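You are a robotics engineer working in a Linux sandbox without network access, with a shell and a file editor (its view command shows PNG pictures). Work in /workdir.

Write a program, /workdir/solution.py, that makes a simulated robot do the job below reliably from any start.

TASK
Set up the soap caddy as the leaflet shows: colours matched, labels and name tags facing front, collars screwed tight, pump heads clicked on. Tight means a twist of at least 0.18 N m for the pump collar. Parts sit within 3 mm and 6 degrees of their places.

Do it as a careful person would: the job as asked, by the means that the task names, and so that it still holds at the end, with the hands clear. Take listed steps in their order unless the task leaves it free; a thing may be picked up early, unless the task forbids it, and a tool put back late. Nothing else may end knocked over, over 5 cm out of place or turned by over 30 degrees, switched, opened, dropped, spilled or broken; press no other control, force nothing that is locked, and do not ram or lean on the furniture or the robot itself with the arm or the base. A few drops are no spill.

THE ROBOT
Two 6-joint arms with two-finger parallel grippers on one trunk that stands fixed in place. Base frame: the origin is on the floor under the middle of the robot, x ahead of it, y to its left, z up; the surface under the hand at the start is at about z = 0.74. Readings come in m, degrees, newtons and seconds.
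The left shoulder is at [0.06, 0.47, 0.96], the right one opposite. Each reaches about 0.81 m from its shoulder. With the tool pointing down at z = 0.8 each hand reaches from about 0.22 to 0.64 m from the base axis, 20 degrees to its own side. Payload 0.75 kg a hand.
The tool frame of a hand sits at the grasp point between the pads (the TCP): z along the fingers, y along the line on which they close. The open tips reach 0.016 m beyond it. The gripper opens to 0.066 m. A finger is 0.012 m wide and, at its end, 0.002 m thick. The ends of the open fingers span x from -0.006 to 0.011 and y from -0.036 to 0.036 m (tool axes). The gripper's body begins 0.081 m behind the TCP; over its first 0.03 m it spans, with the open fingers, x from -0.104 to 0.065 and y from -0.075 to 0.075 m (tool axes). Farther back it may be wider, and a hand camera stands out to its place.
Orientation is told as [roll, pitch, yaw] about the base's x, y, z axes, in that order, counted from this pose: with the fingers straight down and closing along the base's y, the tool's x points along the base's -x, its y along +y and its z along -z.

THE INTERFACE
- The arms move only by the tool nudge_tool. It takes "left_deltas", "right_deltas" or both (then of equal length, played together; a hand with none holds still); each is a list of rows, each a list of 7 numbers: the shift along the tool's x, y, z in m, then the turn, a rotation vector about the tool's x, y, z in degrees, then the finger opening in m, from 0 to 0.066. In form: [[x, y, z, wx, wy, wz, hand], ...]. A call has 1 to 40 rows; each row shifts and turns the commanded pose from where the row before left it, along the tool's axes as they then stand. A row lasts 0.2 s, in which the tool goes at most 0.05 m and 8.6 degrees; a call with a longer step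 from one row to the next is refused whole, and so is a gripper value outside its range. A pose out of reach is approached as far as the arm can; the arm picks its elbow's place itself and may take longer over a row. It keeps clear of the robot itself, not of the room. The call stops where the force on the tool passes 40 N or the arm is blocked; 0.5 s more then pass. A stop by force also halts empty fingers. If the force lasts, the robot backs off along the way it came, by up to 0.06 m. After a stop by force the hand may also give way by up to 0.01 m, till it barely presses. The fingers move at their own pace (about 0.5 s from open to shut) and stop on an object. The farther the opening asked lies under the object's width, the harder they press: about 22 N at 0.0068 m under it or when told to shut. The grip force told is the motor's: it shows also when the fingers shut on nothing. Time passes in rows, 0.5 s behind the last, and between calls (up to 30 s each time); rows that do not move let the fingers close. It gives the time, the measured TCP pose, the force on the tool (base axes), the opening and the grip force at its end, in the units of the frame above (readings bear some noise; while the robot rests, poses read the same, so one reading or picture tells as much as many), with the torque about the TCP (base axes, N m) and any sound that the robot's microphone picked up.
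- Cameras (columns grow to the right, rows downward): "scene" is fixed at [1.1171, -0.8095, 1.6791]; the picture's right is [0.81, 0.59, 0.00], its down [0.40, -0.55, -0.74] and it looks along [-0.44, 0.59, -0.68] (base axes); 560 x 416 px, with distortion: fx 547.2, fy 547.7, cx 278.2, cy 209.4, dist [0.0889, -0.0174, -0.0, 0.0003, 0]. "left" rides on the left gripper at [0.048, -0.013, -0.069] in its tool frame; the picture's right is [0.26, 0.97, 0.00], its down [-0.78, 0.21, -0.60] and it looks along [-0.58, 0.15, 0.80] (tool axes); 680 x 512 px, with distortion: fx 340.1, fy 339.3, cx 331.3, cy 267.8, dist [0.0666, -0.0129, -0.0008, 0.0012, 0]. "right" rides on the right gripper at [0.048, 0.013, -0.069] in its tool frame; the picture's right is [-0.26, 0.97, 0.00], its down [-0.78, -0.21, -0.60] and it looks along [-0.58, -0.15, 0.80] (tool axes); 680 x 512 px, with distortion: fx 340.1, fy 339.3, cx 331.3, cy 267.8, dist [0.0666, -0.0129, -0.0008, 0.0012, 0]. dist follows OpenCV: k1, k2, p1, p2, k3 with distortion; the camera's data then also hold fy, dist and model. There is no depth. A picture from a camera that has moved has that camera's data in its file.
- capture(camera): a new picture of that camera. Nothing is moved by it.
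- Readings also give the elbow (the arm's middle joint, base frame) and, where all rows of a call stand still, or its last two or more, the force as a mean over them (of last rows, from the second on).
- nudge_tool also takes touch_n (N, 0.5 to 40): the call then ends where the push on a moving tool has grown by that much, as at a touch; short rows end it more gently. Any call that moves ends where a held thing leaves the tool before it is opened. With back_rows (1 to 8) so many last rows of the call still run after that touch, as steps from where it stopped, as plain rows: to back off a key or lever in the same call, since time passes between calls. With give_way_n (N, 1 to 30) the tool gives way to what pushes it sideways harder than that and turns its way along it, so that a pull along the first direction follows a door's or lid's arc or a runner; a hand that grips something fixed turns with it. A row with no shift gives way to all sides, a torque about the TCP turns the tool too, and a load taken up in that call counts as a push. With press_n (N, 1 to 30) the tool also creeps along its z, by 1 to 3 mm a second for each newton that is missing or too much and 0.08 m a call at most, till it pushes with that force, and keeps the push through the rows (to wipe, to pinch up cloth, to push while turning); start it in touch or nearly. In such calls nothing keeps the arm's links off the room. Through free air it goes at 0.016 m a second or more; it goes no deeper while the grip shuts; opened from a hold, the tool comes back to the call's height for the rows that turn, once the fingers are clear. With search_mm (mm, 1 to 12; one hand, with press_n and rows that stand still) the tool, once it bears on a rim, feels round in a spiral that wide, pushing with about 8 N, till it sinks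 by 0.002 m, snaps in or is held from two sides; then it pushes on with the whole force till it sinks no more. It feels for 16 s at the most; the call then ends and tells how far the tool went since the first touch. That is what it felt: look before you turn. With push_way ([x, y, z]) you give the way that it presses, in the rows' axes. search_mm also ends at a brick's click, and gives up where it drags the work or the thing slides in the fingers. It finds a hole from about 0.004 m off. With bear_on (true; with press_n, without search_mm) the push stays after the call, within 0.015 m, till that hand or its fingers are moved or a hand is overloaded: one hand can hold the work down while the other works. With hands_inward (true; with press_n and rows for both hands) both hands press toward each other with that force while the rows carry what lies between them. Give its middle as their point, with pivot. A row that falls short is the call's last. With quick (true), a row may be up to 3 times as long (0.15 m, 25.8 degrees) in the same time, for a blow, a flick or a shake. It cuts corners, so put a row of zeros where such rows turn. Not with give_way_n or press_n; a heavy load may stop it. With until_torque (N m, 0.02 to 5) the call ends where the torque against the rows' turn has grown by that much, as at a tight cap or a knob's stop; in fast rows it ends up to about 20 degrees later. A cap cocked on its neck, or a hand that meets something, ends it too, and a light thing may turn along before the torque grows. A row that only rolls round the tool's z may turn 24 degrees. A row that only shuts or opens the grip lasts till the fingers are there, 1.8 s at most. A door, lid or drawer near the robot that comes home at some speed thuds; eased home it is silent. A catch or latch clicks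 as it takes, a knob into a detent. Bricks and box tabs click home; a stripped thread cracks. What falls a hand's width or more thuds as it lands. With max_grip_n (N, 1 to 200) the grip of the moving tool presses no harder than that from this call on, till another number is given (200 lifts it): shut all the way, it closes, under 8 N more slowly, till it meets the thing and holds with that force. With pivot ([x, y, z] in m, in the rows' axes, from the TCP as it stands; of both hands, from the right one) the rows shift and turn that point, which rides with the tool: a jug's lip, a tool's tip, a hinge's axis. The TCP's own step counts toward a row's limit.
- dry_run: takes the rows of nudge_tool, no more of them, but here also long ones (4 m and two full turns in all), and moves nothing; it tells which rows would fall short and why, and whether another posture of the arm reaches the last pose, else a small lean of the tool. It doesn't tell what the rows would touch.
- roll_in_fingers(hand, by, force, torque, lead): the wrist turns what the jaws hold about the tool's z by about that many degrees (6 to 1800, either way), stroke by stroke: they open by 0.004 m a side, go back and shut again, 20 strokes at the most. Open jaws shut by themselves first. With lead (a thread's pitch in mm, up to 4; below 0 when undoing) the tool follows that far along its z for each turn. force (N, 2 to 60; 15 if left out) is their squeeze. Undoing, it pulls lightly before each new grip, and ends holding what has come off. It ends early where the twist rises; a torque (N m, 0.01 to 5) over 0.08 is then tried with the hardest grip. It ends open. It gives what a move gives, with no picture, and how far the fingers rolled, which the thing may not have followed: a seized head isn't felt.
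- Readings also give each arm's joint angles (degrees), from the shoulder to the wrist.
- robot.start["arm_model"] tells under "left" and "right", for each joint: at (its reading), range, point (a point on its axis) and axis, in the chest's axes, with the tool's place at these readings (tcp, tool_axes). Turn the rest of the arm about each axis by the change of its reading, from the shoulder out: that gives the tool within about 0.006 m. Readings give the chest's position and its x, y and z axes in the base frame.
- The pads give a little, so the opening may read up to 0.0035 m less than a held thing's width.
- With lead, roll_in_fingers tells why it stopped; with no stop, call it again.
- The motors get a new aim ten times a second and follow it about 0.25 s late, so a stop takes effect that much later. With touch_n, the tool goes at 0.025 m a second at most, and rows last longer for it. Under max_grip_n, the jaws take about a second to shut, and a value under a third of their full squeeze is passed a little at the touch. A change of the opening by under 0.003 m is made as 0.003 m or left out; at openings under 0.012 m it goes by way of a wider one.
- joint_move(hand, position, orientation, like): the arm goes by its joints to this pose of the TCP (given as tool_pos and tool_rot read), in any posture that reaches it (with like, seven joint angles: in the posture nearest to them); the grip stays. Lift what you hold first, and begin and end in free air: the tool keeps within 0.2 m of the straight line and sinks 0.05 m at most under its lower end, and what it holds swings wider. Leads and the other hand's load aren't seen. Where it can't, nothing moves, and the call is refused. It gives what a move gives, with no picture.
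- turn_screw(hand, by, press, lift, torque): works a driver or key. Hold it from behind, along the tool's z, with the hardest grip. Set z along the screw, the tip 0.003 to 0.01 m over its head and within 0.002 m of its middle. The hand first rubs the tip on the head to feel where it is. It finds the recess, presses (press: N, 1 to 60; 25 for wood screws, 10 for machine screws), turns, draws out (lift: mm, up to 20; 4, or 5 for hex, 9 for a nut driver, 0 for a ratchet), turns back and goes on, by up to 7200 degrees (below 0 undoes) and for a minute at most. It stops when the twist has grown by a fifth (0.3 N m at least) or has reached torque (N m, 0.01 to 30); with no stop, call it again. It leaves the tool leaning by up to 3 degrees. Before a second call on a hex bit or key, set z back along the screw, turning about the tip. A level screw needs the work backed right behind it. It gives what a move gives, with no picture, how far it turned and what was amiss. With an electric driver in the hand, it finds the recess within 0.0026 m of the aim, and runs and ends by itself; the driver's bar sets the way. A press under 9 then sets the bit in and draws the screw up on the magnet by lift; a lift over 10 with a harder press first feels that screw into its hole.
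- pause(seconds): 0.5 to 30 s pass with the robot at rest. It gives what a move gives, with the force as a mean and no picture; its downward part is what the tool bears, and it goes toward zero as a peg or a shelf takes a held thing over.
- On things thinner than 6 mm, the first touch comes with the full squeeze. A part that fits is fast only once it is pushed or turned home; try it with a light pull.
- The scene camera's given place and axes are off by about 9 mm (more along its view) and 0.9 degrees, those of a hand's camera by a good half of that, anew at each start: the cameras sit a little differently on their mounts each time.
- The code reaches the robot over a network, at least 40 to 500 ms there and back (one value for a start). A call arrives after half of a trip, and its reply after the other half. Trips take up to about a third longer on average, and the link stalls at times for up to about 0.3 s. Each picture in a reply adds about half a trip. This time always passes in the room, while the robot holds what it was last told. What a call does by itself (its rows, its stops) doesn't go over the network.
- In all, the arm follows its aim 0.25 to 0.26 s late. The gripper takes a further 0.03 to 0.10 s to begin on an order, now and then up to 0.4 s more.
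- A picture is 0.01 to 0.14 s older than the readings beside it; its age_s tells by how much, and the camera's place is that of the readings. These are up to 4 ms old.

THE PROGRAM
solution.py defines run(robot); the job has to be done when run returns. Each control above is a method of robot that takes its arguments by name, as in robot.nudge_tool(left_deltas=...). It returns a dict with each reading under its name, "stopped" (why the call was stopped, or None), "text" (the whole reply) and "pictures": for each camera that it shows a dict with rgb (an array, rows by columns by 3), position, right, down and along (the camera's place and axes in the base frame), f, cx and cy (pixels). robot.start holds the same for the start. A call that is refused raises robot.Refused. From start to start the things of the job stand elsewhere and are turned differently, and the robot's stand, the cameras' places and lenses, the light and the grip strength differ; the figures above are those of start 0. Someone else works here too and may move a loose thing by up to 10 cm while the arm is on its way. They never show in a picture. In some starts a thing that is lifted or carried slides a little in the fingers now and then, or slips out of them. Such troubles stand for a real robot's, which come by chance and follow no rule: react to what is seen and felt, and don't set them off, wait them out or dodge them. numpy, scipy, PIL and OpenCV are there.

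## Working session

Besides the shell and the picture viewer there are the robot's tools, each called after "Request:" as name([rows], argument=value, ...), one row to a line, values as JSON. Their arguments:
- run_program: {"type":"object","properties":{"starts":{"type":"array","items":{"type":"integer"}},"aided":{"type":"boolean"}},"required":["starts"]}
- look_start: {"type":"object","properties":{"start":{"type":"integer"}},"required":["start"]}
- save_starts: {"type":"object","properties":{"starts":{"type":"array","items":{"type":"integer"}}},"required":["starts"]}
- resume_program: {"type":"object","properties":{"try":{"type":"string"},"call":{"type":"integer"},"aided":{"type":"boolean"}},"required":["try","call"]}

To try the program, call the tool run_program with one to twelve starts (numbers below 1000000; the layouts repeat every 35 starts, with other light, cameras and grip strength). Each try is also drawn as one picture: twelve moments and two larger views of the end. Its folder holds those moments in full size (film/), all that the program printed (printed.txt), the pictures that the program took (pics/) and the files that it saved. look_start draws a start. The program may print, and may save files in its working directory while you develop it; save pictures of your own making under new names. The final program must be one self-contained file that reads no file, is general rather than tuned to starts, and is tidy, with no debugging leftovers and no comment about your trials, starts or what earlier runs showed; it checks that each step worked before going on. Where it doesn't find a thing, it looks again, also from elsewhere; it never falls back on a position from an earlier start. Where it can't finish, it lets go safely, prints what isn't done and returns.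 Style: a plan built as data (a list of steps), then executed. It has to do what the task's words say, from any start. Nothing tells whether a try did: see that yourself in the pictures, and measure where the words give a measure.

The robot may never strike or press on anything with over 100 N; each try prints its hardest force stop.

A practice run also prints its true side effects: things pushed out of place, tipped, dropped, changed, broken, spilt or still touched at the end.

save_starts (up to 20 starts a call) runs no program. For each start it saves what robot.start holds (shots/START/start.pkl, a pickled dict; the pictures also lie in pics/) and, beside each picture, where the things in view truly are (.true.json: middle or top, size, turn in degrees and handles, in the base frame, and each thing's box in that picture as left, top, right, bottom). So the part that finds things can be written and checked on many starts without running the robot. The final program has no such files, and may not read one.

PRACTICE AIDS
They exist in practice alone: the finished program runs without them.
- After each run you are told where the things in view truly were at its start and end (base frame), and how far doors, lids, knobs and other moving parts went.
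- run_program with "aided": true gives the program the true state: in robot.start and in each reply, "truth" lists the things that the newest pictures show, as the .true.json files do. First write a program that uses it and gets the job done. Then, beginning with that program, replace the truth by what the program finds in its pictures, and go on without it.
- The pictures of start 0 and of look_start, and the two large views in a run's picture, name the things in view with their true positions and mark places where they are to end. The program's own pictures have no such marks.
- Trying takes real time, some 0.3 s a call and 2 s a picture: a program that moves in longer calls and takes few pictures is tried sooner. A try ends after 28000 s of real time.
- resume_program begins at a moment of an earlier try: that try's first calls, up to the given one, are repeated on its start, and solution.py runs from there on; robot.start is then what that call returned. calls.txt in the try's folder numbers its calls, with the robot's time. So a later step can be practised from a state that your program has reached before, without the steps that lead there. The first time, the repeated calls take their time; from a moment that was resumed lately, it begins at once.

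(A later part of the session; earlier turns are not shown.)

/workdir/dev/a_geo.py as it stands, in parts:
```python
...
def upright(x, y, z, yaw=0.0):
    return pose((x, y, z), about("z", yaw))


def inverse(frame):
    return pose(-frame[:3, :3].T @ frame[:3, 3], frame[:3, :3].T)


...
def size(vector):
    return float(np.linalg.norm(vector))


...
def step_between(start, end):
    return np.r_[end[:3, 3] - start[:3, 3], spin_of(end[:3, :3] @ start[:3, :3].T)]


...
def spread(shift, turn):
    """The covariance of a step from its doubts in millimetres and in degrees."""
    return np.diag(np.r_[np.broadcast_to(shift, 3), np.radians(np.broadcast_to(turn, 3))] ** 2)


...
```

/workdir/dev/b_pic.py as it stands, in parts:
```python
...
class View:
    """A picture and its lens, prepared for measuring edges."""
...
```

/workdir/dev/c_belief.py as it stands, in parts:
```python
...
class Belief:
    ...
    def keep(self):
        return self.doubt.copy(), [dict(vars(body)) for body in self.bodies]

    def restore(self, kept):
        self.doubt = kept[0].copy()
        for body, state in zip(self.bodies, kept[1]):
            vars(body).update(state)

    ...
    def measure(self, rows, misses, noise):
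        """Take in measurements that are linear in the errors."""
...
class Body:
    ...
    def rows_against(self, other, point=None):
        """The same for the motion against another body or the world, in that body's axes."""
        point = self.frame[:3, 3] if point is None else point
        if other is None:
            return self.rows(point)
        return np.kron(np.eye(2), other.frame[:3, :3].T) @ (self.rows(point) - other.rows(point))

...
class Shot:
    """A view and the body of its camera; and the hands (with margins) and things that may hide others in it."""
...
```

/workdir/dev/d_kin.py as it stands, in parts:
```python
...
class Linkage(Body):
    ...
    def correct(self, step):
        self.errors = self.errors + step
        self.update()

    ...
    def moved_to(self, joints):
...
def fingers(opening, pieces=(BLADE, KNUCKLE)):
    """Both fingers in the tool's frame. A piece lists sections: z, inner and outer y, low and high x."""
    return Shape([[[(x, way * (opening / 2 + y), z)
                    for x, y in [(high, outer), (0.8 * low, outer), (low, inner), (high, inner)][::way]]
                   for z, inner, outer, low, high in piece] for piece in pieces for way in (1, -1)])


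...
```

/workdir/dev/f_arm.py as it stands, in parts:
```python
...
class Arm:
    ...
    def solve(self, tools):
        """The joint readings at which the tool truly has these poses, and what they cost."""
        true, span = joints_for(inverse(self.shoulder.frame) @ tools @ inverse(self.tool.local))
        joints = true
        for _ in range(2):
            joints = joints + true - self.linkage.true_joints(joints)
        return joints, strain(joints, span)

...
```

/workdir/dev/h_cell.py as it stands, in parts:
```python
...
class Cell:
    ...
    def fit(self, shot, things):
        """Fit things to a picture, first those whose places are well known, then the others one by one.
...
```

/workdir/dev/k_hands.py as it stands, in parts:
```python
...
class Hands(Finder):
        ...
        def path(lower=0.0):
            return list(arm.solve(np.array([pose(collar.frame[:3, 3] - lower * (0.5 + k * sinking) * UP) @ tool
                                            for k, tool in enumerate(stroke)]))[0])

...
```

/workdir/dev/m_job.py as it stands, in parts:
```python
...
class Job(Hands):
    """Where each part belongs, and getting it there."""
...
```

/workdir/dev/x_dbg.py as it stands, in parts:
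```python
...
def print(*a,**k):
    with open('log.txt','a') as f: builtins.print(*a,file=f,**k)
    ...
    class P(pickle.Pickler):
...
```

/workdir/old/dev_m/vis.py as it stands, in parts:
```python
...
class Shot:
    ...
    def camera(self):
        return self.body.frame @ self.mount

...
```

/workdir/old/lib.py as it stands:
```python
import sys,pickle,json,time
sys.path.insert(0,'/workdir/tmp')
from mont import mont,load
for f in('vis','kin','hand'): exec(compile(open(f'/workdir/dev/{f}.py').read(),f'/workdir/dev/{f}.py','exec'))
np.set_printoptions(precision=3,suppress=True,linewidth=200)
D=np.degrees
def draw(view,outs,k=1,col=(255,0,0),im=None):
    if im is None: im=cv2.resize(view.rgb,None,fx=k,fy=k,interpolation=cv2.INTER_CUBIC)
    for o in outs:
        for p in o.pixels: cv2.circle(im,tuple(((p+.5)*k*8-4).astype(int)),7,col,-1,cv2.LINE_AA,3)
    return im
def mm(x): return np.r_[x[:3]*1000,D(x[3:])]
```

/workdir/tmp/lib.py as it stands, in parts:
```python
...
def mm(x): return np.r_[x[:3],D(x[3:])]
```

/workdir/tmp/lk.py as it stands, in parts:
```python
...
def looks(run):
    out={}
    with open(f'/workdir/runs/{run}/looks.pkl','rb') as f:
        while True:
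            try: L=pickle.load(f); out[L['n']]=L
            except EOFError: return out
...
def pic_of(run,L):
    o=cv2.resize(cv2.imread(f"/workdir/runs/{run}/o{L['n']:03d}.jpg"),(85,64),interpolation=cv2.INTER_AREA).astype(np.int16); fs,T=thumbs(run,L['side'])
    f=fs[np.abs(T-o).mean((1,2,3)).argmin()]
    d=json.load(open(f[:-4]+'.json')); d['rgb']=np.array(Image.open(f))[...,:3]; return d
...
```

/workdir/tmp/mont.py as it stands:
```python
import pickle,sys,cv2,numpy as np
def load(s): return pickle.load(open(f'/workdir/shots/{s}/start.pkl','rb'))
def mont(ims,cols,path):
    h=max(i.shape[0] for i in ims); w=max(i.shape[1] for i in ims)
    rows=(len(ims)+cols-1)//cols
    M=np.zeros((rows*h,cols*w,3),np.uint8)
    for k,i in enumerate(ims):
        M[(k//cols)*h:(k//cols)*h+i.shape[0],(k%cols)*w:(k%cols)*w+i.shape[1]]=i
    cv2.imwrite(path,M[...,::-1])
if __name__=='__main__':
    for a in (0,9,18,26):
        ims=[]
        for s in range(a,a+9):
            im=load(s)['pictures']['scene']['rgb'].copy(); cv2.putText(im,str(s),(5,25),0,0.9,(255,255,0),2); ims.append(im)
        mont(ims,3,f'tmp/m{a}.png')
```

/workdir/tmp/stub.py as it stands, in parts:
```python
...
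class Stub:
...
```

View /workdir/tmp/a.png

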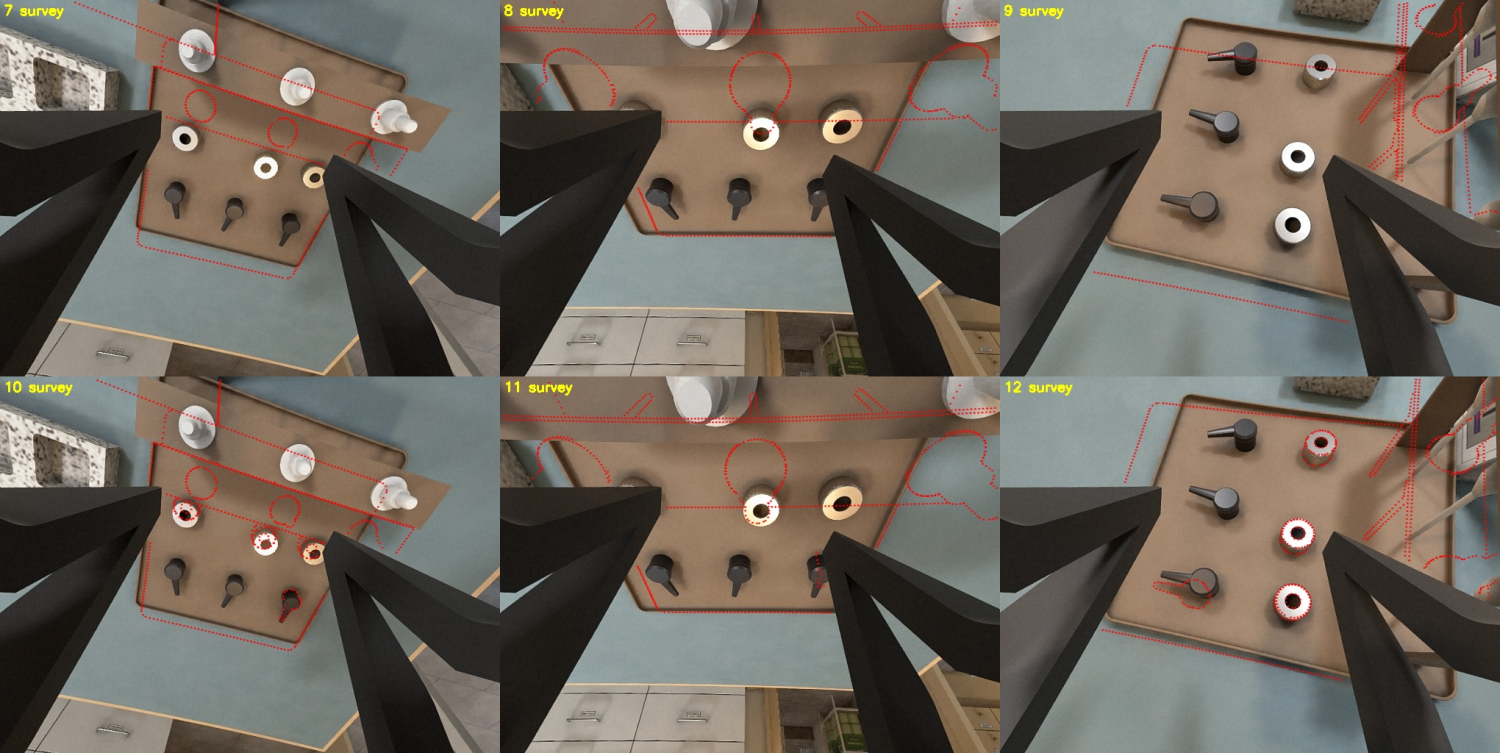

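```bash
cd /workdir && cat dev/c_belief.py && cat dev/b_pic.py
```

```text
# ---------------------------------------------------------------------- what is known, and how well

SCREEN_MARGINS = {"caddy": -2.0, "tray": None, "holder": None}


class Belief:
    """The bodies whose poses are estimated, and the joint covariance of their errors."""

    def __init__(self):
        self.bodies, self.doubt = [], np.zeros((0, 0))

    def add(self, body, doubt):
        body.span = slice(len(self.doubt), len(self.doubt) + len(doubt))
        self.bodies.append(body)
        self.doubt = block_diag(self.doubt, doubt)

    def drop_from(self, body):
        """Forget a body and all that were added after it."""
        self.bodies, self.doubt = self.bodies[:self.bodies.index(body)], self.doubt[:body.span.start, :body.span.start]

    def keep(self):
        return self.doubt.copy(), [dict(vars(body)) for body in self.bodies]

    def restore(self, kept):
        self.doubt = kept[0].copy()
        for body, state in zip(self.bodies, kept[1]):
            vars(body).update(state)

    def correct(self, step):
        for body in self.bodies:
            if step[body.span].any():
                body.correct(step[body.span])

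    def rewrite(self, span, rows, noise):
        """Make a part of the errors a linear mix of all of them, plus fresh noise."""
        cross = rows @ self.doubt
        self.doubt[span], self.doubt[:, span] = cross, cross.T
        self.doubt[span, span] = cross @ rows.T + noise

    def measure(self, rows, misses, noise):
        """Take in measurements that are linear in the errors."""
        cross = self.doubt @ rows.T
        gain = np.linalg.solve(rows @ cross + noise, cross.T).T
        self.correct(gain @ misses)
        self.doubt -= gain @ cross.T
        self.doubt = (self.doubt + self.doubt.T) / 2


class Body:
    """Something with an estimated pose in the frame of its parent, or of the world if it has none."""

    def __init__(self, belief, parent, local, doubt, shape=None, tone=None):
        self.belief, self.parent, self.local, self.shape, self.tone = belief, parent, local, shape, tone
        belief.add(self, doubt)

    @property
    def frame(self):
        return self.parent.frame @ self.local if self.parent else self.local

    def correct(self, step):
        self.local = shifted(self.local, step)

    def own_rows(self):
        return np.eye(6)

    def rows(self, point):
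        """How the belief's errors shift a point of this body, and turn the body, in the world's axes."""
        rows = self.parent.rows(point) if self.parent else np.zeros((6, len(self.belief.doubt)))
        axes = np.kron(np.eye(2), self.parent.frame[:3, :3]) if self.parent else np.eye(6)
        rows[:, self.span] += lever(self.frame[:3, 3], point) @ axes @ self.own_rows()
        return rows

    def rows_against(self, other, point=None):
        """The same for the motion against another body or the world, in that body's axes."""
        point = self.frame[:3, 3] if point is None else point
        if other is None:
            return self.rows(point)
        return np.kron(np.eye(2), other.frame[:3, :3].T) @ (self.rows(point) - other.rows(point))

    def doubt_against(self, other):
        """How far, as a standard deviation, the body's outskirts may be off."""
        rows = self.rows_against(other, carry(self.frame, self.shape.middle))
        rows[3:] *= 0.6 * self.shape.radius
        return np.sqrt(np.abs(np.linalg.eigvalsh(rows @ self.belief.doubt @ rows.T)[-1]))

    def attach(self, parent):
        """Let the body ride on another from now on, where it is."""
        self.belief.rewrite(self.span, self.rows_against(parent), 0.0)
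        self.parent, self.local = parent, inverse(parent.frame) @ self.frame if parent else self.frame

    def put(self, parent, local, doubt):
        """Forget what was known of the body and start again."""
        self.parent, self.local = parent, local
        self.belief.rewrite(self.span, np.zeros((6, len(self.belief.doubt))), doubt)

    def loosen(self, doubt, centre=None):
        """The body may have moved about a point of its own: the doubt is in its parent's axes."""
        arm = np.eye(6) if centre is None else lever(carry(self.local, centre), self.local[:3, 3])
        self.belief.doubt[self.span, self.span] += arm @ doubt @ arm.T

    def rides_on(self, other):
        return self.parent is not None and (self.parent is other or self.parent.rides_on(other))


class Shot:
    """A view and the body of its camera; and the hands (with margins) and things that may hide others in it."""

    def __init__(self, view, camera, hands=(), things=()):
        self.view, self.camera, self.hands, self.things = view, camera, hands, things

    def frozen(self):
        """The same shot with its camera and the hands left where they are now, to use when the arms have moved."""
        belief = self.camera.belief
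        camera = Body(belief, self.camera, np.eye(4), spread(0, 0))
        camera.attach(None)
        hands = [(Body(belief, camera, inverse(camera.frame) @ hand.frame, np.zeros((0, 0)), hand.shape), margin)
                 for hand, margin in self.hands]
        return Shot(self.view, camera, hands, self.things)

    def screens(self, body):
        """The shapes that may hide a body, with their frames as the camera has them, and their margins."""
        back = inverse(self.camera.frame)
        others = [*self.hands, *[(thing, SCREEN_MARGINS.get(thing.kind, 0.4)) for thing in self.things if not thing.lost]]
        return [(other.shape, back @ other.frame, margin) for other, margin in others
                if other is not body and margin is not None]

    def may_show(self, body):
        middle = carry(inverse(self.camera.frame) @ body.frame, body.shape.middle)
        half_view = self.view.size / 2 / self.view.focal
        return (np.abs(middle[:2]) - 1.1 * half_view * middle[2] < 1.5 * body.shape.radius).all()

    def outline(self, body, spacing=4.0):
        return Outline(self.view, body.shape, body.tone, inverse(self.camera.frame) @ body.frame, self.screens(body), spacing)

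    def whole_outline(self, body, frame, spacing=4.0):
        """The outline of a body at a pose, also where it is hidden or beyond the picture's border."""
        return Outline(self.view, body.shape, body.tone, inverse(self.camera.frame) @ frame, (), spacing, -1e4)

    def share_shown(self, body):
        return len(self.outline(body)) / max(len(self.whole_outline(body, body.frame)), 1)

    def outlines(self, bodies, spacing):
        """The outlines that show, and how the belief's errors move their bodies before the camera."""
        found = [(self.outline(body, spacing=spacing), body) for body in bodies]
        return [(outline, body.rows_against(self.camera)) for outline, body in found if len(outline) >= 4]


def pixel_modes(belief, outlines):
    """The ways in which the belief lets outlines move, largest first: their sizes in pixels, and for one
    standard deviation of each the shifts of the pixels and the step of the belief."""
    rows = np.vstack([moves for _, moves in outlines])
    cross = belief.doubt @ rows.T
    values, vectors = np.linalg.eigh(rows @ cross)
    values, vectors = values[values > 1e-10], vectors[:, values > 1e-10]
    root = vectors * np.sqrt(values)
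    shifts = [outline.flow @ root[6 * k:6 * k + 6] for k, (outline, _) in enumerate(outlines)]
    flat = np.vstack(shifts).reshape(-1, len(values))
    powers, modes = np.linalg.eigh(2 * flat.T @ flat / len(flat))
    modes = modes[:, ::-1]
    return (np.sqrt(np.abs(powers[::-1])), [shift @ modes for shift in shifts],
            cross @ (vectors / np.sqrt(values)) @ modes)


def search(belief, shot, bodies):
    """Steps of the belief that lay the bodies' outlines on the picture, from a coarse grid: the best one,
    and if the grid is wide the next best peaks too. There are none if the doubt is too small to need them."""
    outlines = shot.outlines(bodies, 9.0 if len(bodies) > 1 else 5.0)
    sizes, shifts, steps = pixel_modes(belief, outlines) if outlines else (np.zeros(0), None, None)
    sizes = sizes[:3][sizes[:3] > 1.5]
    if not len(sizes):
        return []
    pitch = max(3.0, (np.prod(6 * sizes) / 8000) ** (1 / len(sizes)))
    axes = [np.arange(-int(3 * s / pitch), int(3 * s / pitch) + 1) * pitch / s for s in sizes]
    grid = np.stack(np.meshgrid(*axes), -1).reshape(-1, len(sizes))
    grid = grid[(grid ** 2).sum(1) < 11]
    score = sum(outline.scores(outline.pixels + np.einsum("nim,gm->gni", shift[..., :len(sizes)], grid),
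                               2.0 if pitch < 5 else 3.0) for (outline, _), shift in zip(outlines, shifts))
    score, peaks = score * (1 - 0.015 * (grid ** 2).sum(1)), []
    while len(peaks) < min(len(grid) / 600, 8) and score.max() > -1:
        peaks.append(grid[score.argmax()])
        score[np.linalg.norm((grid - peaks[-1]) * sizes, axis=1) < 12] = -1
    return [steps[:, :len(sizes)] @ peak for peak in peaks]


def adjust(belief, shot, bodies, widths, start=None):
    """Correct the belief till the bodies' outlines lie on the picture's edges.

    widths: how far off an edge may be, in pixels, round by round; start: a first step to begin from.
    """
    moved = np.zeros(len(belief.doubt)) if start is None else start
    belief.correct(moved)
    for width in widths:
        outlines = shot.outlines(bodies, 4.0 if width < 3 else 7.0)
        if not outlines:
            return
        peaks = [outline.peaks(int(2.5 * width + 2)) for outline, _ in outlines]
        rows = np.vstack([moves for _, moves in outlines])
        cross = belief.doubt @ rows.T
        prior, so_far = rows @ cross, rows @ moved
        step = np.zeros(len(rows))
        for _ in range(5):
            normals, pulls = [], []
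            for (outline, _), (offsets, weights), own in zip(outlines, peaks, step.reshape(-1, 6)):
                miss = offsets - (outline.pull @ own)[:, None]
                share = weights * np.exp(-0.5 * (miss / width) ** 2)
                share /= (share.sum(1, keepdims=True) + 0.15) * 3 * width ** 2
                normals.append(outline.pull.T @ (outline.pull * share.sum(1)[:, None]))
                pulls.append(outline.pull.T @ (share * offsets).sum(1))
            normal = block_diag(*normals)
            force = np.linalg.solve(np.eye(len(rows)) + normal @ prior, np.concatenate(pulls) + normal @ so_far)
            step = prior @ force - so_far
        belief.correct(cross @ force - moved)
        moved = cross @ force
    belief.doubt -= cross @ np.linalg.solve(2 * np.eye(len(rows)) + normal @ prior, normal @ cross.T)
    belief.doubt = (belief.doubt + belief.doubt.T) / 2


def settle(belief, shot, bodies):
    """Correct the belief by a picture of some bodies, from the start that ends best. Returns their matches."""
    kept, fits = belief.keep(), []
    for start in search(belief, shot, bodies) or [None]:
        belief.restore(kept)
        adjust(belief, shot, bodies, (2.5, 1.6, 1.2, 1) if start is None else (5, 3, 2, 1.4, 1), start)
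        outlines = [shot.outline(body) for body in bodies]
        matches = [outline.match() for outline in outlines]
        fits.append((np.average(matches, weights=[len(each) + 1 for each in outlines]), matches, belief.keep()))
    _, matches, best = max(fits, key=lambda fit: fit[0])
    belief.restore(best)
    return dict(zip(bodies, matches))


# ---------------------------------------------------------------------- pictures

BRIGHT = np.array([1.0, 0.0, 0.0])


class View:
    """A picture and its lens, prepared for measuring edges."""

    def __init__(self, picture):
        self.rgb = np.ascontiguousarray(picture["rgb"])
        self.size = np.array(self.rgb.shape[1::-1])
        self.focal = np.array([picture["f"], picture.get("fy", picture["f"])])
        self.centre = np.array([picture["cx"], picture["cy"]])
        self.dist = np.array(picture.get("dist", np.zeros(5)), float)
        u, _, v = np.linalg.svd(np.array([picture["right"], picture["down"], picture["along"]]).T)
        self.stated = pose(1000 * np.array(picture["position"]), u @ v)
        log = np.log(cv2.GaussianBlur(self.rgb.astype(np.float32), (0, 0), 0.7) + 30)
        red, green, blue = log.transpose(2, 0, 1)
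        self.tones = np.dstack([(red + green + blue) / 3, red - green, blue - green])
        self.slopes = {}

    def project(self, points):
        """Pixels of points given in the camera's frame."""
        flat = np.clip(points[..., :2] / np.maximum(points[..., 2:], 0.1), -1.4, 1.4)
        x, y = flat[..., 0], flat[..., 1]
        k1, k2, p1, p2, k3 = self.dist
        r2 = x * x + y * y
        gain = 1 + r2 * (k1 + r2 * (k2 + r2 * k3))
        return self.centre + self.focal * np.stack([x * gain + 2 * p1 * x * y + p2 * (r2 + 2 * x * x),
                                                    y * gain + p1 * (r2 + 2 * y * y) + 2 * p2 * x * y], -1)

    def rays(self, pixels):
        """Directions of pixels in the camera's frame."""
        matrix = np.array([[self.focal[0], 0, self.centre[0]], [0, self.focal[1], self.centre[1]], [0, 0, 1]])
        flat = cv2.undistortPoints(np.array(pixels, float).reshape(-1, 1, 2), matrix, self.dist).reshape(-1, 2)
        return np.c_[flat, np.ones(len(flat))]

    def shows(self, pixels, border=3):
        return ((pixels > border) & (pixels < self.size - 1 - border)).all(-1)

    def slope(self, blur):
        """Gradients of the three tones along columns and rows, at a scale."""
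        if blur not in self.slopes:
            soft = cv2.GaussianBlur(self.tones, (0, 0), blur)
            self.slopes[blur] = [cv2.Sobel(soft, cv2.CV_32F, *order) * blur / 8 for order in ((1, 0), (0, 1))]
        return self.slopes[blur]


def sample(image, pixels):
    flat = pixels.reshape(-1, pixels.shape[-2], 2).astype(np.float32)
    return cv2.remap(image, flat[..., 0], flat[..., 1], cv2.INTER_LINEAR,
                     borderMode=cv2.BORDER_REPLICATE).reshape(pixels.shape[:-1] + (3,))


def unscreened(points, screens):
    """Which points, in the camera's frame, lie behind none of the screens: shapes with frames and margins."""
    clear = np.ones(len(points), bool)
    if len(points) and screens:
        rays, middles = unit(points), np.array([carry(frame, shape.middle) for shape, frame, _ in screens])
        aside = np.sqrt(np.maximum((middles ** 2).sum(1) - np.maximum((rays @ middles.T).max(0), 0) ** 2, 0))
        for (shape, frame, margin), distance in zip(screens, aside):
            if distance < shape.radius + 3 and clear.any():
                back = inverse(frame)
                clear[clear] = ~shape.hides(carry(back, points[clear]), back[:3, 3], margin)
    return clear


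class Outline:
    """Points on the edges of a shape that a view shows, with each edge's normal in the picture."""

    def __init__(self, view, shape, tone, frame, screens=(), spacing=4.0, border=3):
        """tone: in what the shape stands out, or None; frame: the shape in the camera's frame;
        screens: what may hide it."""
        eye = inverse(frame)[:3, 3]
        sight = eye - shape.start
        front_a, front_b = (shape.face_a * sight).sum(1) > 0, (shape.face_b * sight).sum(1) > 0
        edge = np.flatnonzero((front_a != front_b) | (front_a & shape.is_line))
        ends = [view.project(carry(frame, corners[edge])) for corners in (shape.start, shape.end)]
        marks = np.floor(np.cumsum(np.r_[0.5, np.linalg.norm(ends[1] - ends[0], axis=1) / spacing])).astype(int)
        count = np.diff(marks)
        pick = np.repeat(np.arange(len(edge)), count)
        along = (np.arange(len(pick)) - marks[pick] + 0.5) / np.maximum(count[pick], 1)
        edge = edge[pick]
        run = (shape.end - shape.start)[edge]
        points = shape.start[edge] + along[:, None] * run
        seen = carry(frame, points)
        keep = (seen[:, 2] > 15) & view.shows(view.project(seen), border)
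        keep[keep] = ~shape.hides(points[keep], eye, -0.2)
        is_rim = (front_a != front_b)[edge]
        outward = unit(np.cross(run, points - eye))
        bulge = np.where(shape.is_mark[edge, None], np.cross(run, shape.face_a[edge]),
                         (shape.face_a + shape.face_b)[edge])
        outward *= np.where((outward * bulge).sum(1) < 0, -1, 1)[:, None]
        rim = keep & is_rim
        keep[rim] = ~shape.hides(eye + 3 * (points + 0.5 * outward - eye)[rim], eye, 0.0)
        keep[keep] = unscreened(seen[keep], screens)
        self.view, self.seen, self.origin = view, seen[keep], frame[:3, 3]
        self.pixels = view.project(self.seen)
        flow = np.stack([view.project(self.seen + 0.01 * axis) - self.pixels for axis in np.eye(3)], -1) / 0.01
        normals = unit(np.einsum("nij,nj->ni", flow, run[keep] @ frame[:3, :3].T))[:, ::-1] * [1, -1]
        gain = np.einsum("ni,nij,nj->n", normals, flow, outward[keep] @ frame[:3, :3].T)
        self.normals = normals * np.where(gain < 0, -1, 1)[:, None]
        turning = np.cross((self.seen - self.origin)[:, None], flow)
        turning -= shape.is_round[edge[keep], None, None] * (turning @ np.outer(frame[:3, 2], frame[:3, 2]))
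        self.flow = np.concatenate([flow, turning], -1)
        self.pull = np.einsum("ni,nij->nj", self.normals, self.flow)
        self.tone = shape.sign[edge[keep], None] * BRIGHT
        if tone is not None:
            self.tone[is_rim[keep]] = tone

    def __len__(self):
        return len(self.seen)

    def strength(self, slope):
        """How well slopes of the tones (..., point, tone), taken outward, suit each edge."""
        signed = np.maximum(-(slope * self.tone).sum(-1), 0)
        return np.where(self.tone.any(1), signed, np.sqrt((slope * slope).sum(-1)))

    def peaks(self, reach):
        """The edges found across each point: their offsets in pixels and their weights (else zero)."""
        lines = self.pixels + np.arange(-reach - 1, reach + 2)[:, None, None] * self.normals
        tangent = self.normals[:, ::-1] * [1, -1]
        tones = np.mean([sample(self.view.tones, lines + k * tangent) for k in (-2, -1, 0, 1, 2)], axis=0)
        strength = self.strength((tones[2:] - tones[:-2]) / 2).T
        left, mid, right = strength[:, :-2], strength[:, 1:-1], strength[:, 2:]
        found = (mid > left) & (mid >= right) & (mid > 0.012)
        shift = 0.5 * (left - right) / np.where(found, left - 2 * mid + right, -1)
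        return (np.arange(1 - reach, reach) + np.where(found, shift, 0),
                np.where(found, mid * mid / (mid * mid + 0.04 ** 2), 0))

    def match(self, tolerance=1.5):
        """The share of the outline that the picture bears out."""
        if not len(self):
            return 0.0
        offsets, weights = self.peaks(4)
        return float((np.minimum(2 * weights, 1) * (np.abs(offsets) < tolerance)).max(1).mean())

    def scores(self, pixels, blur):
        """How many of the outline's points lie on edges, for each of several sets of pixels."""
        across, down = (sample(image, pixels) for image in self.view.slope(blur))
        strength = self.strength(across * self.normals[:, :1] + down * self.normals[:, 1:])
        return (strength / (strength + 0.06) * self.view.shows(pixels)).sum(-1)
```

```bash
cd /workdir && grep -a "look [789] " runs/062_start206/log.txt | cut -c1-200; echo; for f in runs/06[0-4]_start*/log.txt runs/05[5-9]_start*/log.txt; do grep -aE "survey tool.* l " $f | head -1 | cut -c1-170 | sed "s|^|$(echo $f | cut -d/ -f2) |"; done | awk '{$2="";$3="";$4="";$5="";print}' | head -70; ls runs/064_start206/pics | head; cat tmp/ld.py tmp/lk.py
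```

```text
   look 7 survey tool [ 6.24  3.56  1.48 -2.13  2.89 -3.13] l tray:1.00 rack:0.81 0.7s
   look 8 survey tool [ 1.    0.04 -0.9  -0.15  0.03  0.08] l tray:0.93 rack:0.93 0.4s
   look 9 survey tool [ 0.09  0.55 -0.99 -0.24  0.01 -0.05] l tray:0.87 rack:0.98 leaflet:0.52 0.2s

062_start175     [-5.76 -0.28 0.56 -3.64 -1.93 2.03] l tray:1.00 rack:0.50 1.0s
062_start177     [-3.2 3.11 1.03 -2.62 1.92 4.31] l tray:1.00 rack:0.62 0.6s
062_start179     [-13.75 -1.98 0.07 -0.09 -1.97 -0.14] l tray:1.00 rack:0.45 1.0s
062_start180     [ 2.84 -7.45 -1.68 2.83 -3.71 -7.81] l tray:1.00 rack:0.45 1.0s
062_start182     [ 4.27 -0.21 -2.03 1.78 -1.25 -1.21] l tray:1.00 rack:0.99 leaflet:0.00 0.5s
062_start183     [ 3.03 -0.43 3.23 -2.89 2.61 2.69] l tray:1.00 tray:0.98 rack:0.66 leaflet:0.94 0.7s
062_start185     [ 1.17 1.92 -0.14 0.04 -0.22 -0.18] l tray:1.00 rack:0.81 0.6s
062_start188     [-6.48 3.49 -0.04 -1.92 -0.48 -0.29] l tray:1.00 rack:0.72 0.6s
062_start192     [-7.58 6.21 -0.87 -0.01 -0.95 2.13] l tray:1.00 rack:0.70 0.6s
062_start197     [ 5.22 -3.47 -0.63 0.01 -1.35 -0.98] l tray:1.00 rack:0.78 0.7s
062_start206     [ 6.24 3.56 1.48 -2.13 2.89 -3.13] l tray:1.00 rack:0.81 0.7s
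062_start209     [-4.42 12.3 -0.4 1.31 -0.7 -1.08] l tray:1.00 rack:0.87 0.7s
063_start175     [-5.65 -0.18 0.72 -3.65 -1.9 2.05] l tray:1.00 rack:0.52 1.0s
063_start179     [-13.62 -2.6 -0.03 -0.1 -1.95 -0.09] l tray:1.00 rack:0.45 1.1s
063_start180     [ 4.99 -6.2 -1.76 2.87 -3.65 -7.9 ] l tray:1.00 rack:0.50 1.1s
063_start183     [ 3.32 -0.36 3.03 -2.89 2.51 2.66] l tray:1.00 tray:0.97 rack:0.67 leaflet:0.88 0.8s
063_start185     [ 0.82 1.1 0.04 0.02 -0.21 -0.13] l tray:1.00 rack:0.82 0.6s
063_start206     [ 6.02 3.21 1.5 -2.13 2.87 -3.15] l tray:1.00 rack:0.81 0.7s
064_start177     [-4.39 6.48 1.37 -3.36 1.84 4.26] l tray:0.99 rack:0.62 0.5s
064_start179     [-13.49 -1.81 -0.26 -0.07 -2.02 -0.09] l tray:1.00 rack:0.46 0.9s
064_start180     [ 3.55 -7.47 -1.54 2.85 -3.66 -7.82] l tray:1.00 rack:0.45 1.0s
064_start183     [ 3.63 0.01 2.85 -2.91 2.57 2.67] l tray:1.00 tray:0.98 rack:0.65 leaflet:0.88 0.7s
064_start188     [-6.68 3.41 0.07 -1.91 -0.45 -0.29] l tray:1.00 rack:0.72 0.6s
064_start206     [-25.9 -5.39 22.99 -1.16 5.06 -2.91] l tray:0.38 rack:0.74 pump:0.19 pump:0.21 pump:0.43 1.1s
057_start141     [ 0.51 -2.51 -1.26 1.95 -3.59 -3.65] l tray:1.00 rack:0.38 1.0s
057_start143     [-11.04 7.94 0.83 -1.75 2.44 1.04] l tray:1.00 rack:0.76 0.6s
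057_start146     [ 1.26 -4.28 0.4 -1.71 -2.97 0.61] l tray:1.00 rack:0.48 0.9s
057_start149     [-11.43 5.29 0.23 0. 0.04 3.37] l tray:1.00 rack:0.73 0.6s
057_start152     [-0.08 -0.61 2.26 -3.18 1.64 1.4 ] l tray:1.00 rack:0.80 0.6s
057_start155     [-1.1 -2.38 -2.38 6.99 -3.04 -0.29] l tray:0.98 rack:1.00 0.6s
057_start159     [-5.57 3.95 0.28 0.73 1.88 -0.1 ] l tray:1.00 rack:0.74 0.6s
057_start161     [ 3.35 -4.5 0.05 -1.27 -1.03 -4.3 ] l tray:1.00 rack:0.73 0.6s
057_start164     [-12. 2.8 -0.76 1.72 -0.35 -1.14] l tray:1.00 rack:0.71 0.6s
057_start168     [-0.2 -1.95 -0.3 -3. -1.48 -2.59] l tray:1.00 rack:0.76 0.6s
057_start170     [ 8.59 6.34 -0.63 4.43 -1.49 0. ] l tray:1.00 rack:0.87 0.6s
057_start173     [ 2.35 0.36 1.96 -2.55 1.07 -0.9 ] l tray:0.67 tray:0.95 rack:0.66 leaflet:0.84 0.7s
000_left.json
000_left.png
000_right.json
000_right.png
000_scene.json
000_scene.png
005_right.json
005_right.png
007_right.json
007_right.png
from stub import *
import io
def load_state(path):
    class U(pickle.Unpickler):
        def persistent_load(self,p): return globals()[p[1]] if p[0]=='class' else SHAPES[p[1]]
        def find_class(self,m,n): return globals()[n] if n in globals() and isinstance(globals()[n],type) and not m.startswith('numpy') else super().find_class(m,n)
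    cell=U(io.BytesIO(pickle.load(open(path,'rb')))).load()
    for a in cell.arms.values(): a.other=cell.arms['left' if a.side=='right' else 'right']
    return cell
from ld import *
import glob,os,json
from PIL import Image
def looks(run):
    out={}
    with open(f'/workdir/runs/{run}/looks.pkl','rb') as f:
        while True:
            try: L=pickle.load(f); out[L['n']]=L
            except EOFError: return out
@functools.cache
def thumbs(run,side):
    fs=glob.glob(f"/workdir/runs/{run}/pics/*_{side}.png"); return fs,np.array([cv2.resize(cv2.imread(f),(85,64),interpolation=cv2.INTER_AREA) for f in fs]).astype(np.int16)
def pic_of(run,L):
    o=cv2.resize(cv2.imread(f"/workdir/runs/{run}/o{L['n']:03d}.jpg"),(85,64),interpolation=cv2.INTER_AREA).astype(np.int16); fs,T=thumbs(run,L['side'])
    f=fs[np.abs(T-o).mean((1,2,3)).argmin()]
    d=json.load(open(f[:-4]+'.json')); d['rgb']=np.array(Image.open(f))[...,:3]; return d
def scene(run,L):
    B=Belief(); cam=Body(B,None,np.eye(4),spread(0,0)); T=[]
    for k,c,F,m,h in L['things']:
        t=Thing(B,k,F,spread(0,0),c); T.append(t)
    tool=Body(B,None,L['tool'],spread(0,0),fingers(L['width']))
    return B,Shot(View(pic_of(run,L)),cam,[(tool,1.0)],T),T
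if __name__=='__main__':
    run='051_start54'; LK=looks(run)
    for n in (292,297,298,301):
        B,sh,T=scene(run,LK[n]); g=lambda k:[t for t in T if t.kind==k and t.colour=='teal'][0]
        c,b=g('clip'),g('bottle'); seat=upright(0,0,123.8); k0=B.keep(); res=[]; rng=np.random.default_rng(0)
        for i in range(60):
            B.restore(k0); c.put(b,shifted(seat,np.r_[rng.normal(size=3)*[2,1,2],np.radians(rng.normal(size=3)*[5,10,10])]),spread(1,3))
            adjust(B,sh,[c],(4,3,2,1.4,1)); res.append((sh.outline(c).match(),mm(step_between(seat,c.local)).round(1)))
        for r in sorted(res,key=lambda r:-r[0])[:3]: print(n,round(r[0],2),r[1])
```

```bash
cd /workdir && cat tmp/stub.py | head -40; ls shots | head -5; sed -n 1,168p dev/d_kin.py
```

```text
from lib import *
def desc(leg,t):
    if leg.arm is None: return 'NONE'
    z=-(t.frame@leg.hold.tool)[:3,2]; return f"{leg.arm.side[0]}{D(np.arccos(min(z[2],1))):.0f}{'u' if leg.hold.tool[2,0]>0 else 'd'}:{leg.cost:.1f}"
class Stub:
    def __init__(s,n): s.start=pickle.load(open(f'/workdir/shots/{n}/start.pkl','rb'))
def stub(n):
    tr=json.load(open(f'/workdir/shots/{n}/pics/000_scene.true.json'))['things']
    b=np.mean([t['centre'] for t in tr if t['name']=='square pump bottle'],0)*1000; p=np.mean([t['centre'] for t in tr if t['name']=='dip tube pump'],0)*1000
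    d=p-b; yaw=np.arctan2(d[1],d[0])-np.arctan2(580,-22); o=b+spin([0,0,yaw])@[40,290,0]; o[2]=740; K=pose(o,spin([0,0,yaw]))
    cell=Job(Stub(n),K); cell.K=K
    def put(t,T): t.put(None,T,spread(0,0)); t.lost=False
    put(cell.all('caddy')[0],upright(30,0,0))
    for i,(k,yw,hy) in enumerate(zip((-1,0,1),(4,8,-6),(15,-10,0))):
        for kind,x,cols,a in(('bottle',-40,('purple','teal','orange'),yw),('tag',55,('orange','purple','teal'),0),('clip',130.3,('teal','orange','purple'),0)):
            put(cell.all(kind,cols[i])[0],upright(x,-290+k*85,4,a))
        put(cell.all('holder')[i],upright(55,-290+k*85,4)); put(cell.all('collar')[i],upright(35,290+k*85,4)); put(cell.all('head')[i],upright(115,290+k*85,4,hy))
    for kind,name,mid in(('collar','pump collar',0),('head','press-on pump head',13.3)):
        for t,u in zip(cell.all(kind),[u for u in tr if u['name']==name]):
            c=carry(inverse(K),1000*np.array(u['centre'])); a=u['yaw']-90-D(yaw); near=min(cell.all(kind),key=lambda t:size(t.frame[:2,3]-c[:2])); put(near,upright(c[0],c[1],4,a)@pose((-mid,0,0)))
    cell.belief.doubt*=1e-4
    return cell
def mm(x): return np.r_[x[:3],np.degrees(x[3:])]
0
1
10
11
12


# ---------------------------------------------------------------------- the arms' geometry

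SIGN = {"right": 1, "left": -1}
UPPER_ARM, FOREARM, HAND = 305.94, 300.0, 199.7
ELBOW_BEND = np.radians(78.69)
JOINT_AXIS = (2, 1, 1, 0, 1, 0)
LIMITS = np.radians([[-110, -104, 2, -175, 0, -175], [110, 70, 150, 175, 126, 175]])
LONGEST_SPAN = 600.0
TOOL_DOWN = np.diag([-1.0, 1.0, -1.0])
TOOL_IN_LINK = pose((HAND, 0, 0), about("y", 90))


def chain(joints):
    """The frames of the six links and of the tool, from the shoulder, for one set of angles or many."""
    angles = np.moveaxis(joints + np.array([0, -ELBOW_BEND, ELBOW_BEND - np.pi / 2, 0, 0, 0]), -1, 0)
    frames = [np.eye(4)]
    for angle, axis, length in zip(angles, JOINT_AXIS, (0, 0, UPPER_ARM, FOREARM, 0, 0)):
        link = np.tile(pose((length, 0, 0)), np.shape(angle) + (1, 1))
        a, b = (axis + 1) % 3, (axis + 2) % 3
        link[..., a, a] = link[..., b, b] = np.cos(angle)
        link[..., b, a], link[..., a, b] = np.sin(angle), -np.sin(angle)
        frames.append(frames[-1] @ link)
    return frames[1:] + [frames[-1] @ TOOL_IN_LINK]


def jacobian(frames):
    """How the joints shift the tool (rows 0-2) and turn it (rows 3-5)."""
    axes = np.array([frame[:3, axis] for frame, axis in zip(frames, JOINT_AXIS)])
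    return np.c_[np.cross(axes, frames[6][:3, 3] - np.array([frame[:3, 3] for frame in frames[:6]])), axes].T


def joints_for(tools):
    """The joint angles for tool poses (from the shoulder), and the distances to the wrist that they ask for."""
    wrist = tools[..., :3, 3] - HAND * tools[..., :3, 2]
    span = np.linalg.norm(wrist, axis=-1)
    reach = np.clip(span, 100, UPPER_ARM + FOREARM - 1e-3)
    waist, slope = np.arctan2(wrist[..., 1], wrist[..., 0]), np.arcsin(wrist[..., 2] / span)
    upper = slope + np.arccos((UPPER_ARM ** 2 + reach ** 2 - FOREARM ** 2) / (2 * UPPER_ARM * reach))
    lower = slope - np.arccos((FOREARM ** 2 + reach ** 2 - UPPER_ARM ** 2) / (2 * FOREARM * reach))
    along = np.stack([np.cos(waist) * np.cos(lower), np.sin(waist) * np.cos(lower), np.sin(lower)], -1)
    across = np.stack([-np.sin(waist), np.cos(waist), 0 * waist], -1)
    hand = np.stack([along, across, np.cross(along, across)], -2) @ tools[..., :3, :3] @ TOOL_IN_LINK[:3, :3].T
    shoulder = ELBOW_BEND - upper
    return np.stack([waist, shoulder, np.pi / 2 - shoulder - lower, np.arctan2(hand[..., 1, 0], -hand[..., 2, 0]),
                     np.arccos(np.clip(hand[..., 0, 0], -1, 1)), np.arctan2(hand[..., 0, 1], hand[..., 0, 2])],
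                    -1), span


def strain(joints, span):
    """A cost that grows toward the joints' limits and the stretched arm, and is endless too near them."""
    room = np.degrees(np.minimum(joints - LIMITS[0], LIMITS[1] - joints)) / [8, 2.5, 5, 7, 10, 7]
    cost = (np.maximum(3 - room, 0) ** 2).sum(-1) / 4 + np.maximum(span - 565, 0) ** 2 / 1200
    return np.where((room.min(-1) > 1) & (span < LONGEST_SPAN), cost, np.inf)


def leaning(tilt, azimuth, camera_up):
    """Tool axes with the wrist tilted away from the vertical, toward an azimuth (degrees)."""
    return about("z", azimuth - 180) @ about("y", -tilt) @ TOOL_DOWN @ about("z", 180 if camera_up else 0)


def shoulder_of(side):
    return pose((60, -470 * SIGN[side], 960))


def read_tool(side, reply):
    turn = Rotation.from_euler("xyz", reply[side + "_tool_rot"], degrees=True).as_matrix()
    return pose(1000 * np.array(reply[side + "_tool_pos"]), turn @ TOOL_DOWN)


def read_joints(side, reply):
    """Joint angles from a reply, sharpened by its finer reading of the tool's pose."""
    sign = SIGN[side]
    joints = np.radians(np.array(reply[side + "_joint angles"])[[0, 1, 3, 4, 5, 6]] * [sign, 1, 1, sign, 1, sign])
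    frames = chain(joints)
    miss = step_between(frames[6], inverse(shoulder_of(side)) @ read_tool(side, reply))
    weight = np.repeat([0.012, 1.0], 3)
    rows = np.vstack([jacobian(frames) * weight[:, None], np.eye(6)])
    return joints + np.linalg.lstsq(rows, np.r_[miss * weight, np.zeros(6)], rcond=None)[0]


class Linkage(Body):
    """An arm's end in its shoulder's frame. What is estimated are the errors of the joints' readings:
    a constant, a sine and a cosine of the angle, and a slack that changes as the joint moves."""

    SLACK = np.radians([0.03, 0.04, 0.06, 0.2, 0.25, 0.1])

    def __init__(self, belief, shoulder, joints):
        sigmas = np.r_[np.radians([1, 1, 1, 2.5, 2.5, 2.5] + [0.3] * 12), self.SLACK]
        self.joints, self.errors, self.belief, self.parent = joints, np.zeros(24), belief, shoulder
        self.update()
        belief.add(self, np.diag(sigmas ** 2))

    @staticmethod
    def terms(joints):
        return np.stack([np.ones_like(joints), np.sin(joints), np.cos(joints), np.ones_like(joints)], -2)

    def true_joints(self, joints):
        return joints + (self.terms(joints) * self.errors.reshape(4, 6)).sum(-2)

    def update(self):
        self.frames = chain(self.true_joints(self.joints))
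        self.local = self.frames[6]

    def correct(self, step):
        self.errors = self.errors + step
        self.update()

    def own_rows(self):
        return (jacobian(self.frames)[:, None] * self.terms(self.joints)).reshape(6, 24)

    def moved_to(self, joints):
        memory = np.exp(-np.degrees(np.abs(joints - self.joints)) / 3 - 0.01)
        span = slice(self.span.stop - 6, self.span.stop)
        rows = np.zeros((6, len(self.belief.doubt)))
        rows[:, span] = np.diag(memory)
        self.belief.rewrite(span, rows, np.diag((1 - memory ** 2) * self.SLACK ** 2))
        self.joints, self.errors = joints, self.errors * np.r_[np.ones(18), memory]
        self.update()


# ---------------------------------------------------------------------- the gripper and its camera

OPEN = 66.0
FINGERTIP = np.array([3.5, 0.0, 15.8])
BLADE = ((-60, 7.1, 33.6, -27.8, 24.1), (15.8, 0, 2.3, -1.4, 8.36))
KNUCKLE = ((-66, 7.9, 31, 0, 26), (-46, 5.8, 27, 0, 26), (-38, 5, 25, 0, 22.5), (-32, 4.4, 22, 0, 17))
PALM = Shape([box(-26, 20, -76, 76, -100, -66), box(-120, -20, -25, 25, -140, -92), box(20, 70, -25, 25, -110, -66),
              box(-32, 32, -32, 32, -240, -100)])


def fingers(opening, pieces=(BLADE, KNUCKLE)):
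    """Both fingers in the tool's frame. A piece lists sections: z, inner and outer y, low and high x."""
    return Shape([[[(x, way * (opening / 2 + y), z)
                    for x, y in [(high, outer), (0.8 * low, outer), (low, inner), (high, inner)][::way]]
                   for z, inner, outer, low, high in piece] for piece in pieces for way in (1, -1)])


def hand_balls(opening):
    """Balls that cover a hand and the room that it needs: x, y, z in the tool's frame, and the radius."""
    balls = [(x, y, -85, 16) for x in (-11, 4) for y in range(-60, 61, 20)]
    balls += [(55, 10, -79, 15), (55, -10, -79, 15), (35, 0, -100, 20), (-45, 0, -120, 22), (-70, 0, -125, 22),
              (-98, 0, -115, 28), (-5, 0, -112, 32), (0, 0, -145, 30), (0, 0, -175, 30)]
    for z in (14.5, 9, 3, -5, -15, -28, -43, -58):
        inner, outer, low, high = [np.interp(z, *np.array(BLADE)[:, [0, k]].T) for k in (1, 2, 3, 4)]
        radius = (outer - inner) / 2
        balls += [(x, way * (opening + inner + outer) / 2, z, radius) for way in (1, -1)
                  for x in np.linspace(low + 0.6 * radius, high - 0.6 * radius, 3)]
    balls = np.array(balls)
    balls[:, 3] += 1.0 + 0.04 * (FINGERTIP[2] - balls[:, 2])
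    return balls


def fit_mount(view, stated, opening):
    """Where a hand's camera truly sits in the tool's frame, from the open fingers that it sees."""
    belief = Belief()
    blades = Body(belief, None, np.eye(4), spread(0, 0), fingers(opening, [BLADE]), -BRIGHT)
    knuckles = Body(belief, None, np.eye(4), spread(0, 0), fingers(opening, [KNUCKLE]))
    camera = Body(belief, None, stated, spread(6, 0.35))
    shot = Shot(view, camera, [(knuckles, 3.0)])
    outline = shot.outline(blades, spacing=9.0)
    shifts = np.stack(np.meshgrid(*[np.linspace(-most, most, 31) for most in (17, 17, 30)]), -1).reshape(-1, 3)
    score = outline.scores(view.project(outline.seen - shifts[:, None]), 3.0) * (1 - shifts ** 2 @ (4e-4, 4e-4, 1e-4))
    start = np.zeros(len(belief.doubt))
    start[camera.span][:3] = stated[:3, :3] @ shifts[score.argmax()]
    adjust(belief, shot, [blades], (8, 6, 4, 3, 2, 1.5, 1), start)
    return camera.frame, shot.outline(blades).match()
```

```bash
cd /workdir/tmp && nproc && cat lib.py && cat > fl.py <<'E'
from lk import *
import sys,re,multiprocessing as mp
def first(run,side):
    LK=looks(run); return next(L for n,L in sorted(LK.items()) if L['side']==side)
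def one(a):
    run,side,N=a; L=first(run,side); pic=pic_of(run,L); view=View(pic); rng=np.random.default_rng(1); out=[]
    truth=L['cam']
    if run=='064_start206' and side=='left':
        L2=first('062_start206',side); truth=L2['cam']
    cell=Job(Stub(0),upright(520,0,740)); arm=cell.arms[side]
    arm.camera.local=inverse(L['tool']); arm.tool.shape=fingers(66)
    if side=='left':
        cell.belief.measure(cell.arms['right'].camera.rows_against(None),np.zeros(6),spread(.5,.1))
        r=cell.stand.rows_against(None); cell.belief.measure(r,np.zeros(6),spread(7,.6))
    q=arm.solve(truth@L['tool'])[0]; arm.joints=q; arm.linkage.moved_to(q)
    kept=cell.belief.keep(); w,V=np.linalg.eigh(cell.belief.doubt)
    base=arm.camera.frame
    for i in range(N):
        cell.belief.restore(kept); x=V@(np.sqrt(np.maximum(w,0))*rng.normal(size=len(w)))*1.15
        for t in cell.things: x[t.span]=0
        x[arm.camera.span]=0
        cell.belief.correct(x); e0=mm(step_between(truth,arm.camera.frame))
        shot=Shot(view,arm.camera,[(arm.tool,1.0)],cell.things); m=cell.fit(shot,cell.things)
        e=mm(step_between(truth,arm.camera.frame)); moved=size(e-e0)>.01
        bad=moved and (size(e[:3])>12 or size(e[3:])>2)
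        out.append((('BAD' if bad else 'ok') if moved else 'none',e0.round(0),e.round(0),{str(k):round(v,2) for k,v in m.items()}))
    return run,side,out
if __name__=='__main__':
    runs=sorted(os.path.basename(p) for g in sys.argv[2:] for p in glob.glob('/workdir/runs/'+g))
    with mp.Pool(os.cpu_count()) as P:
        tot={}
        for run,side,out in P.imap(one,[(r,s,int(sys.argv[1])) for r in runs for s in('right','left')]):
            for o in out:
                tot[side,o[0]]=tot.get((side,o[0]),0)+1
                if o[0]!='ok': print(run,side,*o)
        print(tot)
E
time python3 fl.py 10 '062_*' 064_start206 2>&1 | cut -c1-220 | tail -50
```

```text
2
import sys,pickle,json,time,glob
sys.path.insert(0,'/workdir/tmp')
from mont import mont,load
for f in sorted(glob.glob('/workdir/dev/[a-w]_*.py')): exec(compile(open(f).read(),f,'exec'))
np.set_printoptions(precision=3,suppress=True,linewidth=200)
D=np.degrees
def draw(view,outs,k=1,col=(255,0,0),im=None):
    if im is None: im=cv2.resize(view.rgb,None,fx=k,fy=k,interpolation=cv2.INTER_CUBIC)
    for o in outs:
        for p in o.pixels: cv2.circle(im,tuple(((p+.5)*k*8-4).astype(int)),7,col,-1,cv2.LINE_AA,3)
    return im
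def mm(x): return np.r_[x[:3],D(x[3:])]
062_start179 right BAD [-43.  15.  17.  -0.   5.   0.] [-52.  27.  13.  -4.   7.   2.] {'tray': 0.54, 'leaflet': 0.61}
062_start179 right BAD [-33. -65. -21.  -2.   1.   2.] [-8. -7. -7.  1. -1.  0.] {'tray': 0.81, 'leaflet': 0.0}
062_start179 left BAD [18.  4. 34.  0. -8. -1.] [-10.  -4.   0.   1.  -2.   0.] {'tray': 0.62, 'rack': 0.46, 'pump': 1.0}
062_start180 right BAD [-33.  22.  20.   2.   1.  -3.] [-61.  36.  11.  -4.   5.  -1.] {'tray': 0.53, 'leaflet': 0.56}
062_start182 left BAD [19. 10. 32.  1. -8. -1.] [  3.   6.  54.  -0. -11.   0.] {'tray': 0.38, 'rack': 0.63, 'pump': 0.15}
062_start182 left BAD [-29. -20.  23.  -1.   1.  -2.] [ -8. -38.  12.  -4.  -3.   1.] {'tray': 0.26, 'rack': 0.84, 'pump': 0.04, 'leaflet': 0.31}
062_start197 right BAD [12. -2.  9. -0.  7.  0.] [18.  1.  9.  0.  3. -0.] {'tray': 0.82, 'leaflet': 0.93}
062_start206 right BAD [-33.  21.  22.   3.   2.  -3.] [-64.   7.  16.   2.   6.   0.] {'tray': 0.56, 'leaflet': 0.52}
062_start206 left BAD [13. 27. -4.  6. -3.  6.] [ 1. 44.  0.  0.  0.  0.] {'tray': 0.61, 'rack': 0.61, 'pump': 0.22}
064_start206 right BAD [-33.  21.  22.   3.   2.  -3.] [-64.   7.  16.   2.   6.   0.] {'tray': 0.56, 'leaflet': 0.52}
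064_start206 left BAD [13. 27. -4.  6. -3.  6.] [-0. 27.  1.  1. -0.  0.] {'tray': 0.6, 'rack': 0.62, 'pump': 0.21}
{('right', 'ok'): 124, ('left', 'ok'): 125, ('right', 'BAD'): 6, ('left', 'BAD'): 5}
real	2m29.211s
user	4m32.152s
sys	0m17.323s
```

```bash
cd /workdir/tmp && cat > fl2.py <<'E'
from fl import *
import fl,lib
_pm=lib.pixel_modes
def pm(b,o):
    r=_pm(b,o); print(len(o),sum(len(x) for x,_ in o),r[0][:7].round(1)); return r
lib.pixel_modes=pm
for r,s in(('062_start179','right'),('062_start182','left'),('062_start206','left')): print(one((r,s,1))[2])
E
python3 fl2.py; cd ..; for f in runs/06[0-4]_start*/log.txt runs/05[5-9]_start*/log.txt; do grep -aE "survey tool.* r " $f | head -1 | sed 's/.*\] r //' ; done | sort | cut -c1-60 | head -14
```

```text
1 190 [33.8 30.9  8.4  6.6  1.6  1.1]
[('ok', array([-16., -25.,   8.,   2.,   2.,   4.]), array([ 0., -1.,  0.,  0.,  0.,  0.]), {'tray': 0.84, 'leaflet': 0.0})]
2 147 [38.2 32.   9.   7.2  3.3  2.   0.3]
1 63 [7.1 5.4 0.3 0.2 0.1 0. ]
1 49 [5.5 3.9 0.3 0.2 0.1 0. ]
[('ok', array([-26.,   6., -23.,   1.,   4.,  -5.]), array([-0.,  0., -0.,  0., -0., -0.]), {'tray': 1.0, 'rack': 0.99, 'pump': 1.0, 'leaflet': 0.0})]
2 238 [33.5 33.   8.7  8.   3.   2.6  0.3]
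1 67 [6.2 5.1 0.1 0.  0.  0. ]
1 62 [5.5 4.9 0.1 0.1 0.1 0. ]
1 54 [6.1 4.5 0.3 0.2 0.1 0. ]
[('ok', array([-24.,   4., -16.,  -0.,   3.,  -5.]), array([-0.,  0.,  0., -0., -0., -0.]), {'tray': 0.99, 'rack': 0.81, 'pump': 1.0, 'leaflet': 1.0})]
tray:0.83 0.3s
tray:0.83 0.4s
tray:0.84 0.3s
tray:0.84 0.3s
tray:0.85 0.3s
tray:0.87 0.3s
tray:0.88 0.3s
tray:0.88 0.4s
tray:0.89 0.3s
tray:0.89 0.4s
tray:0.90 0.3s
tray:0.90 0.3s
tray:0.90 0.3s
tray:0.90 0.3s
```

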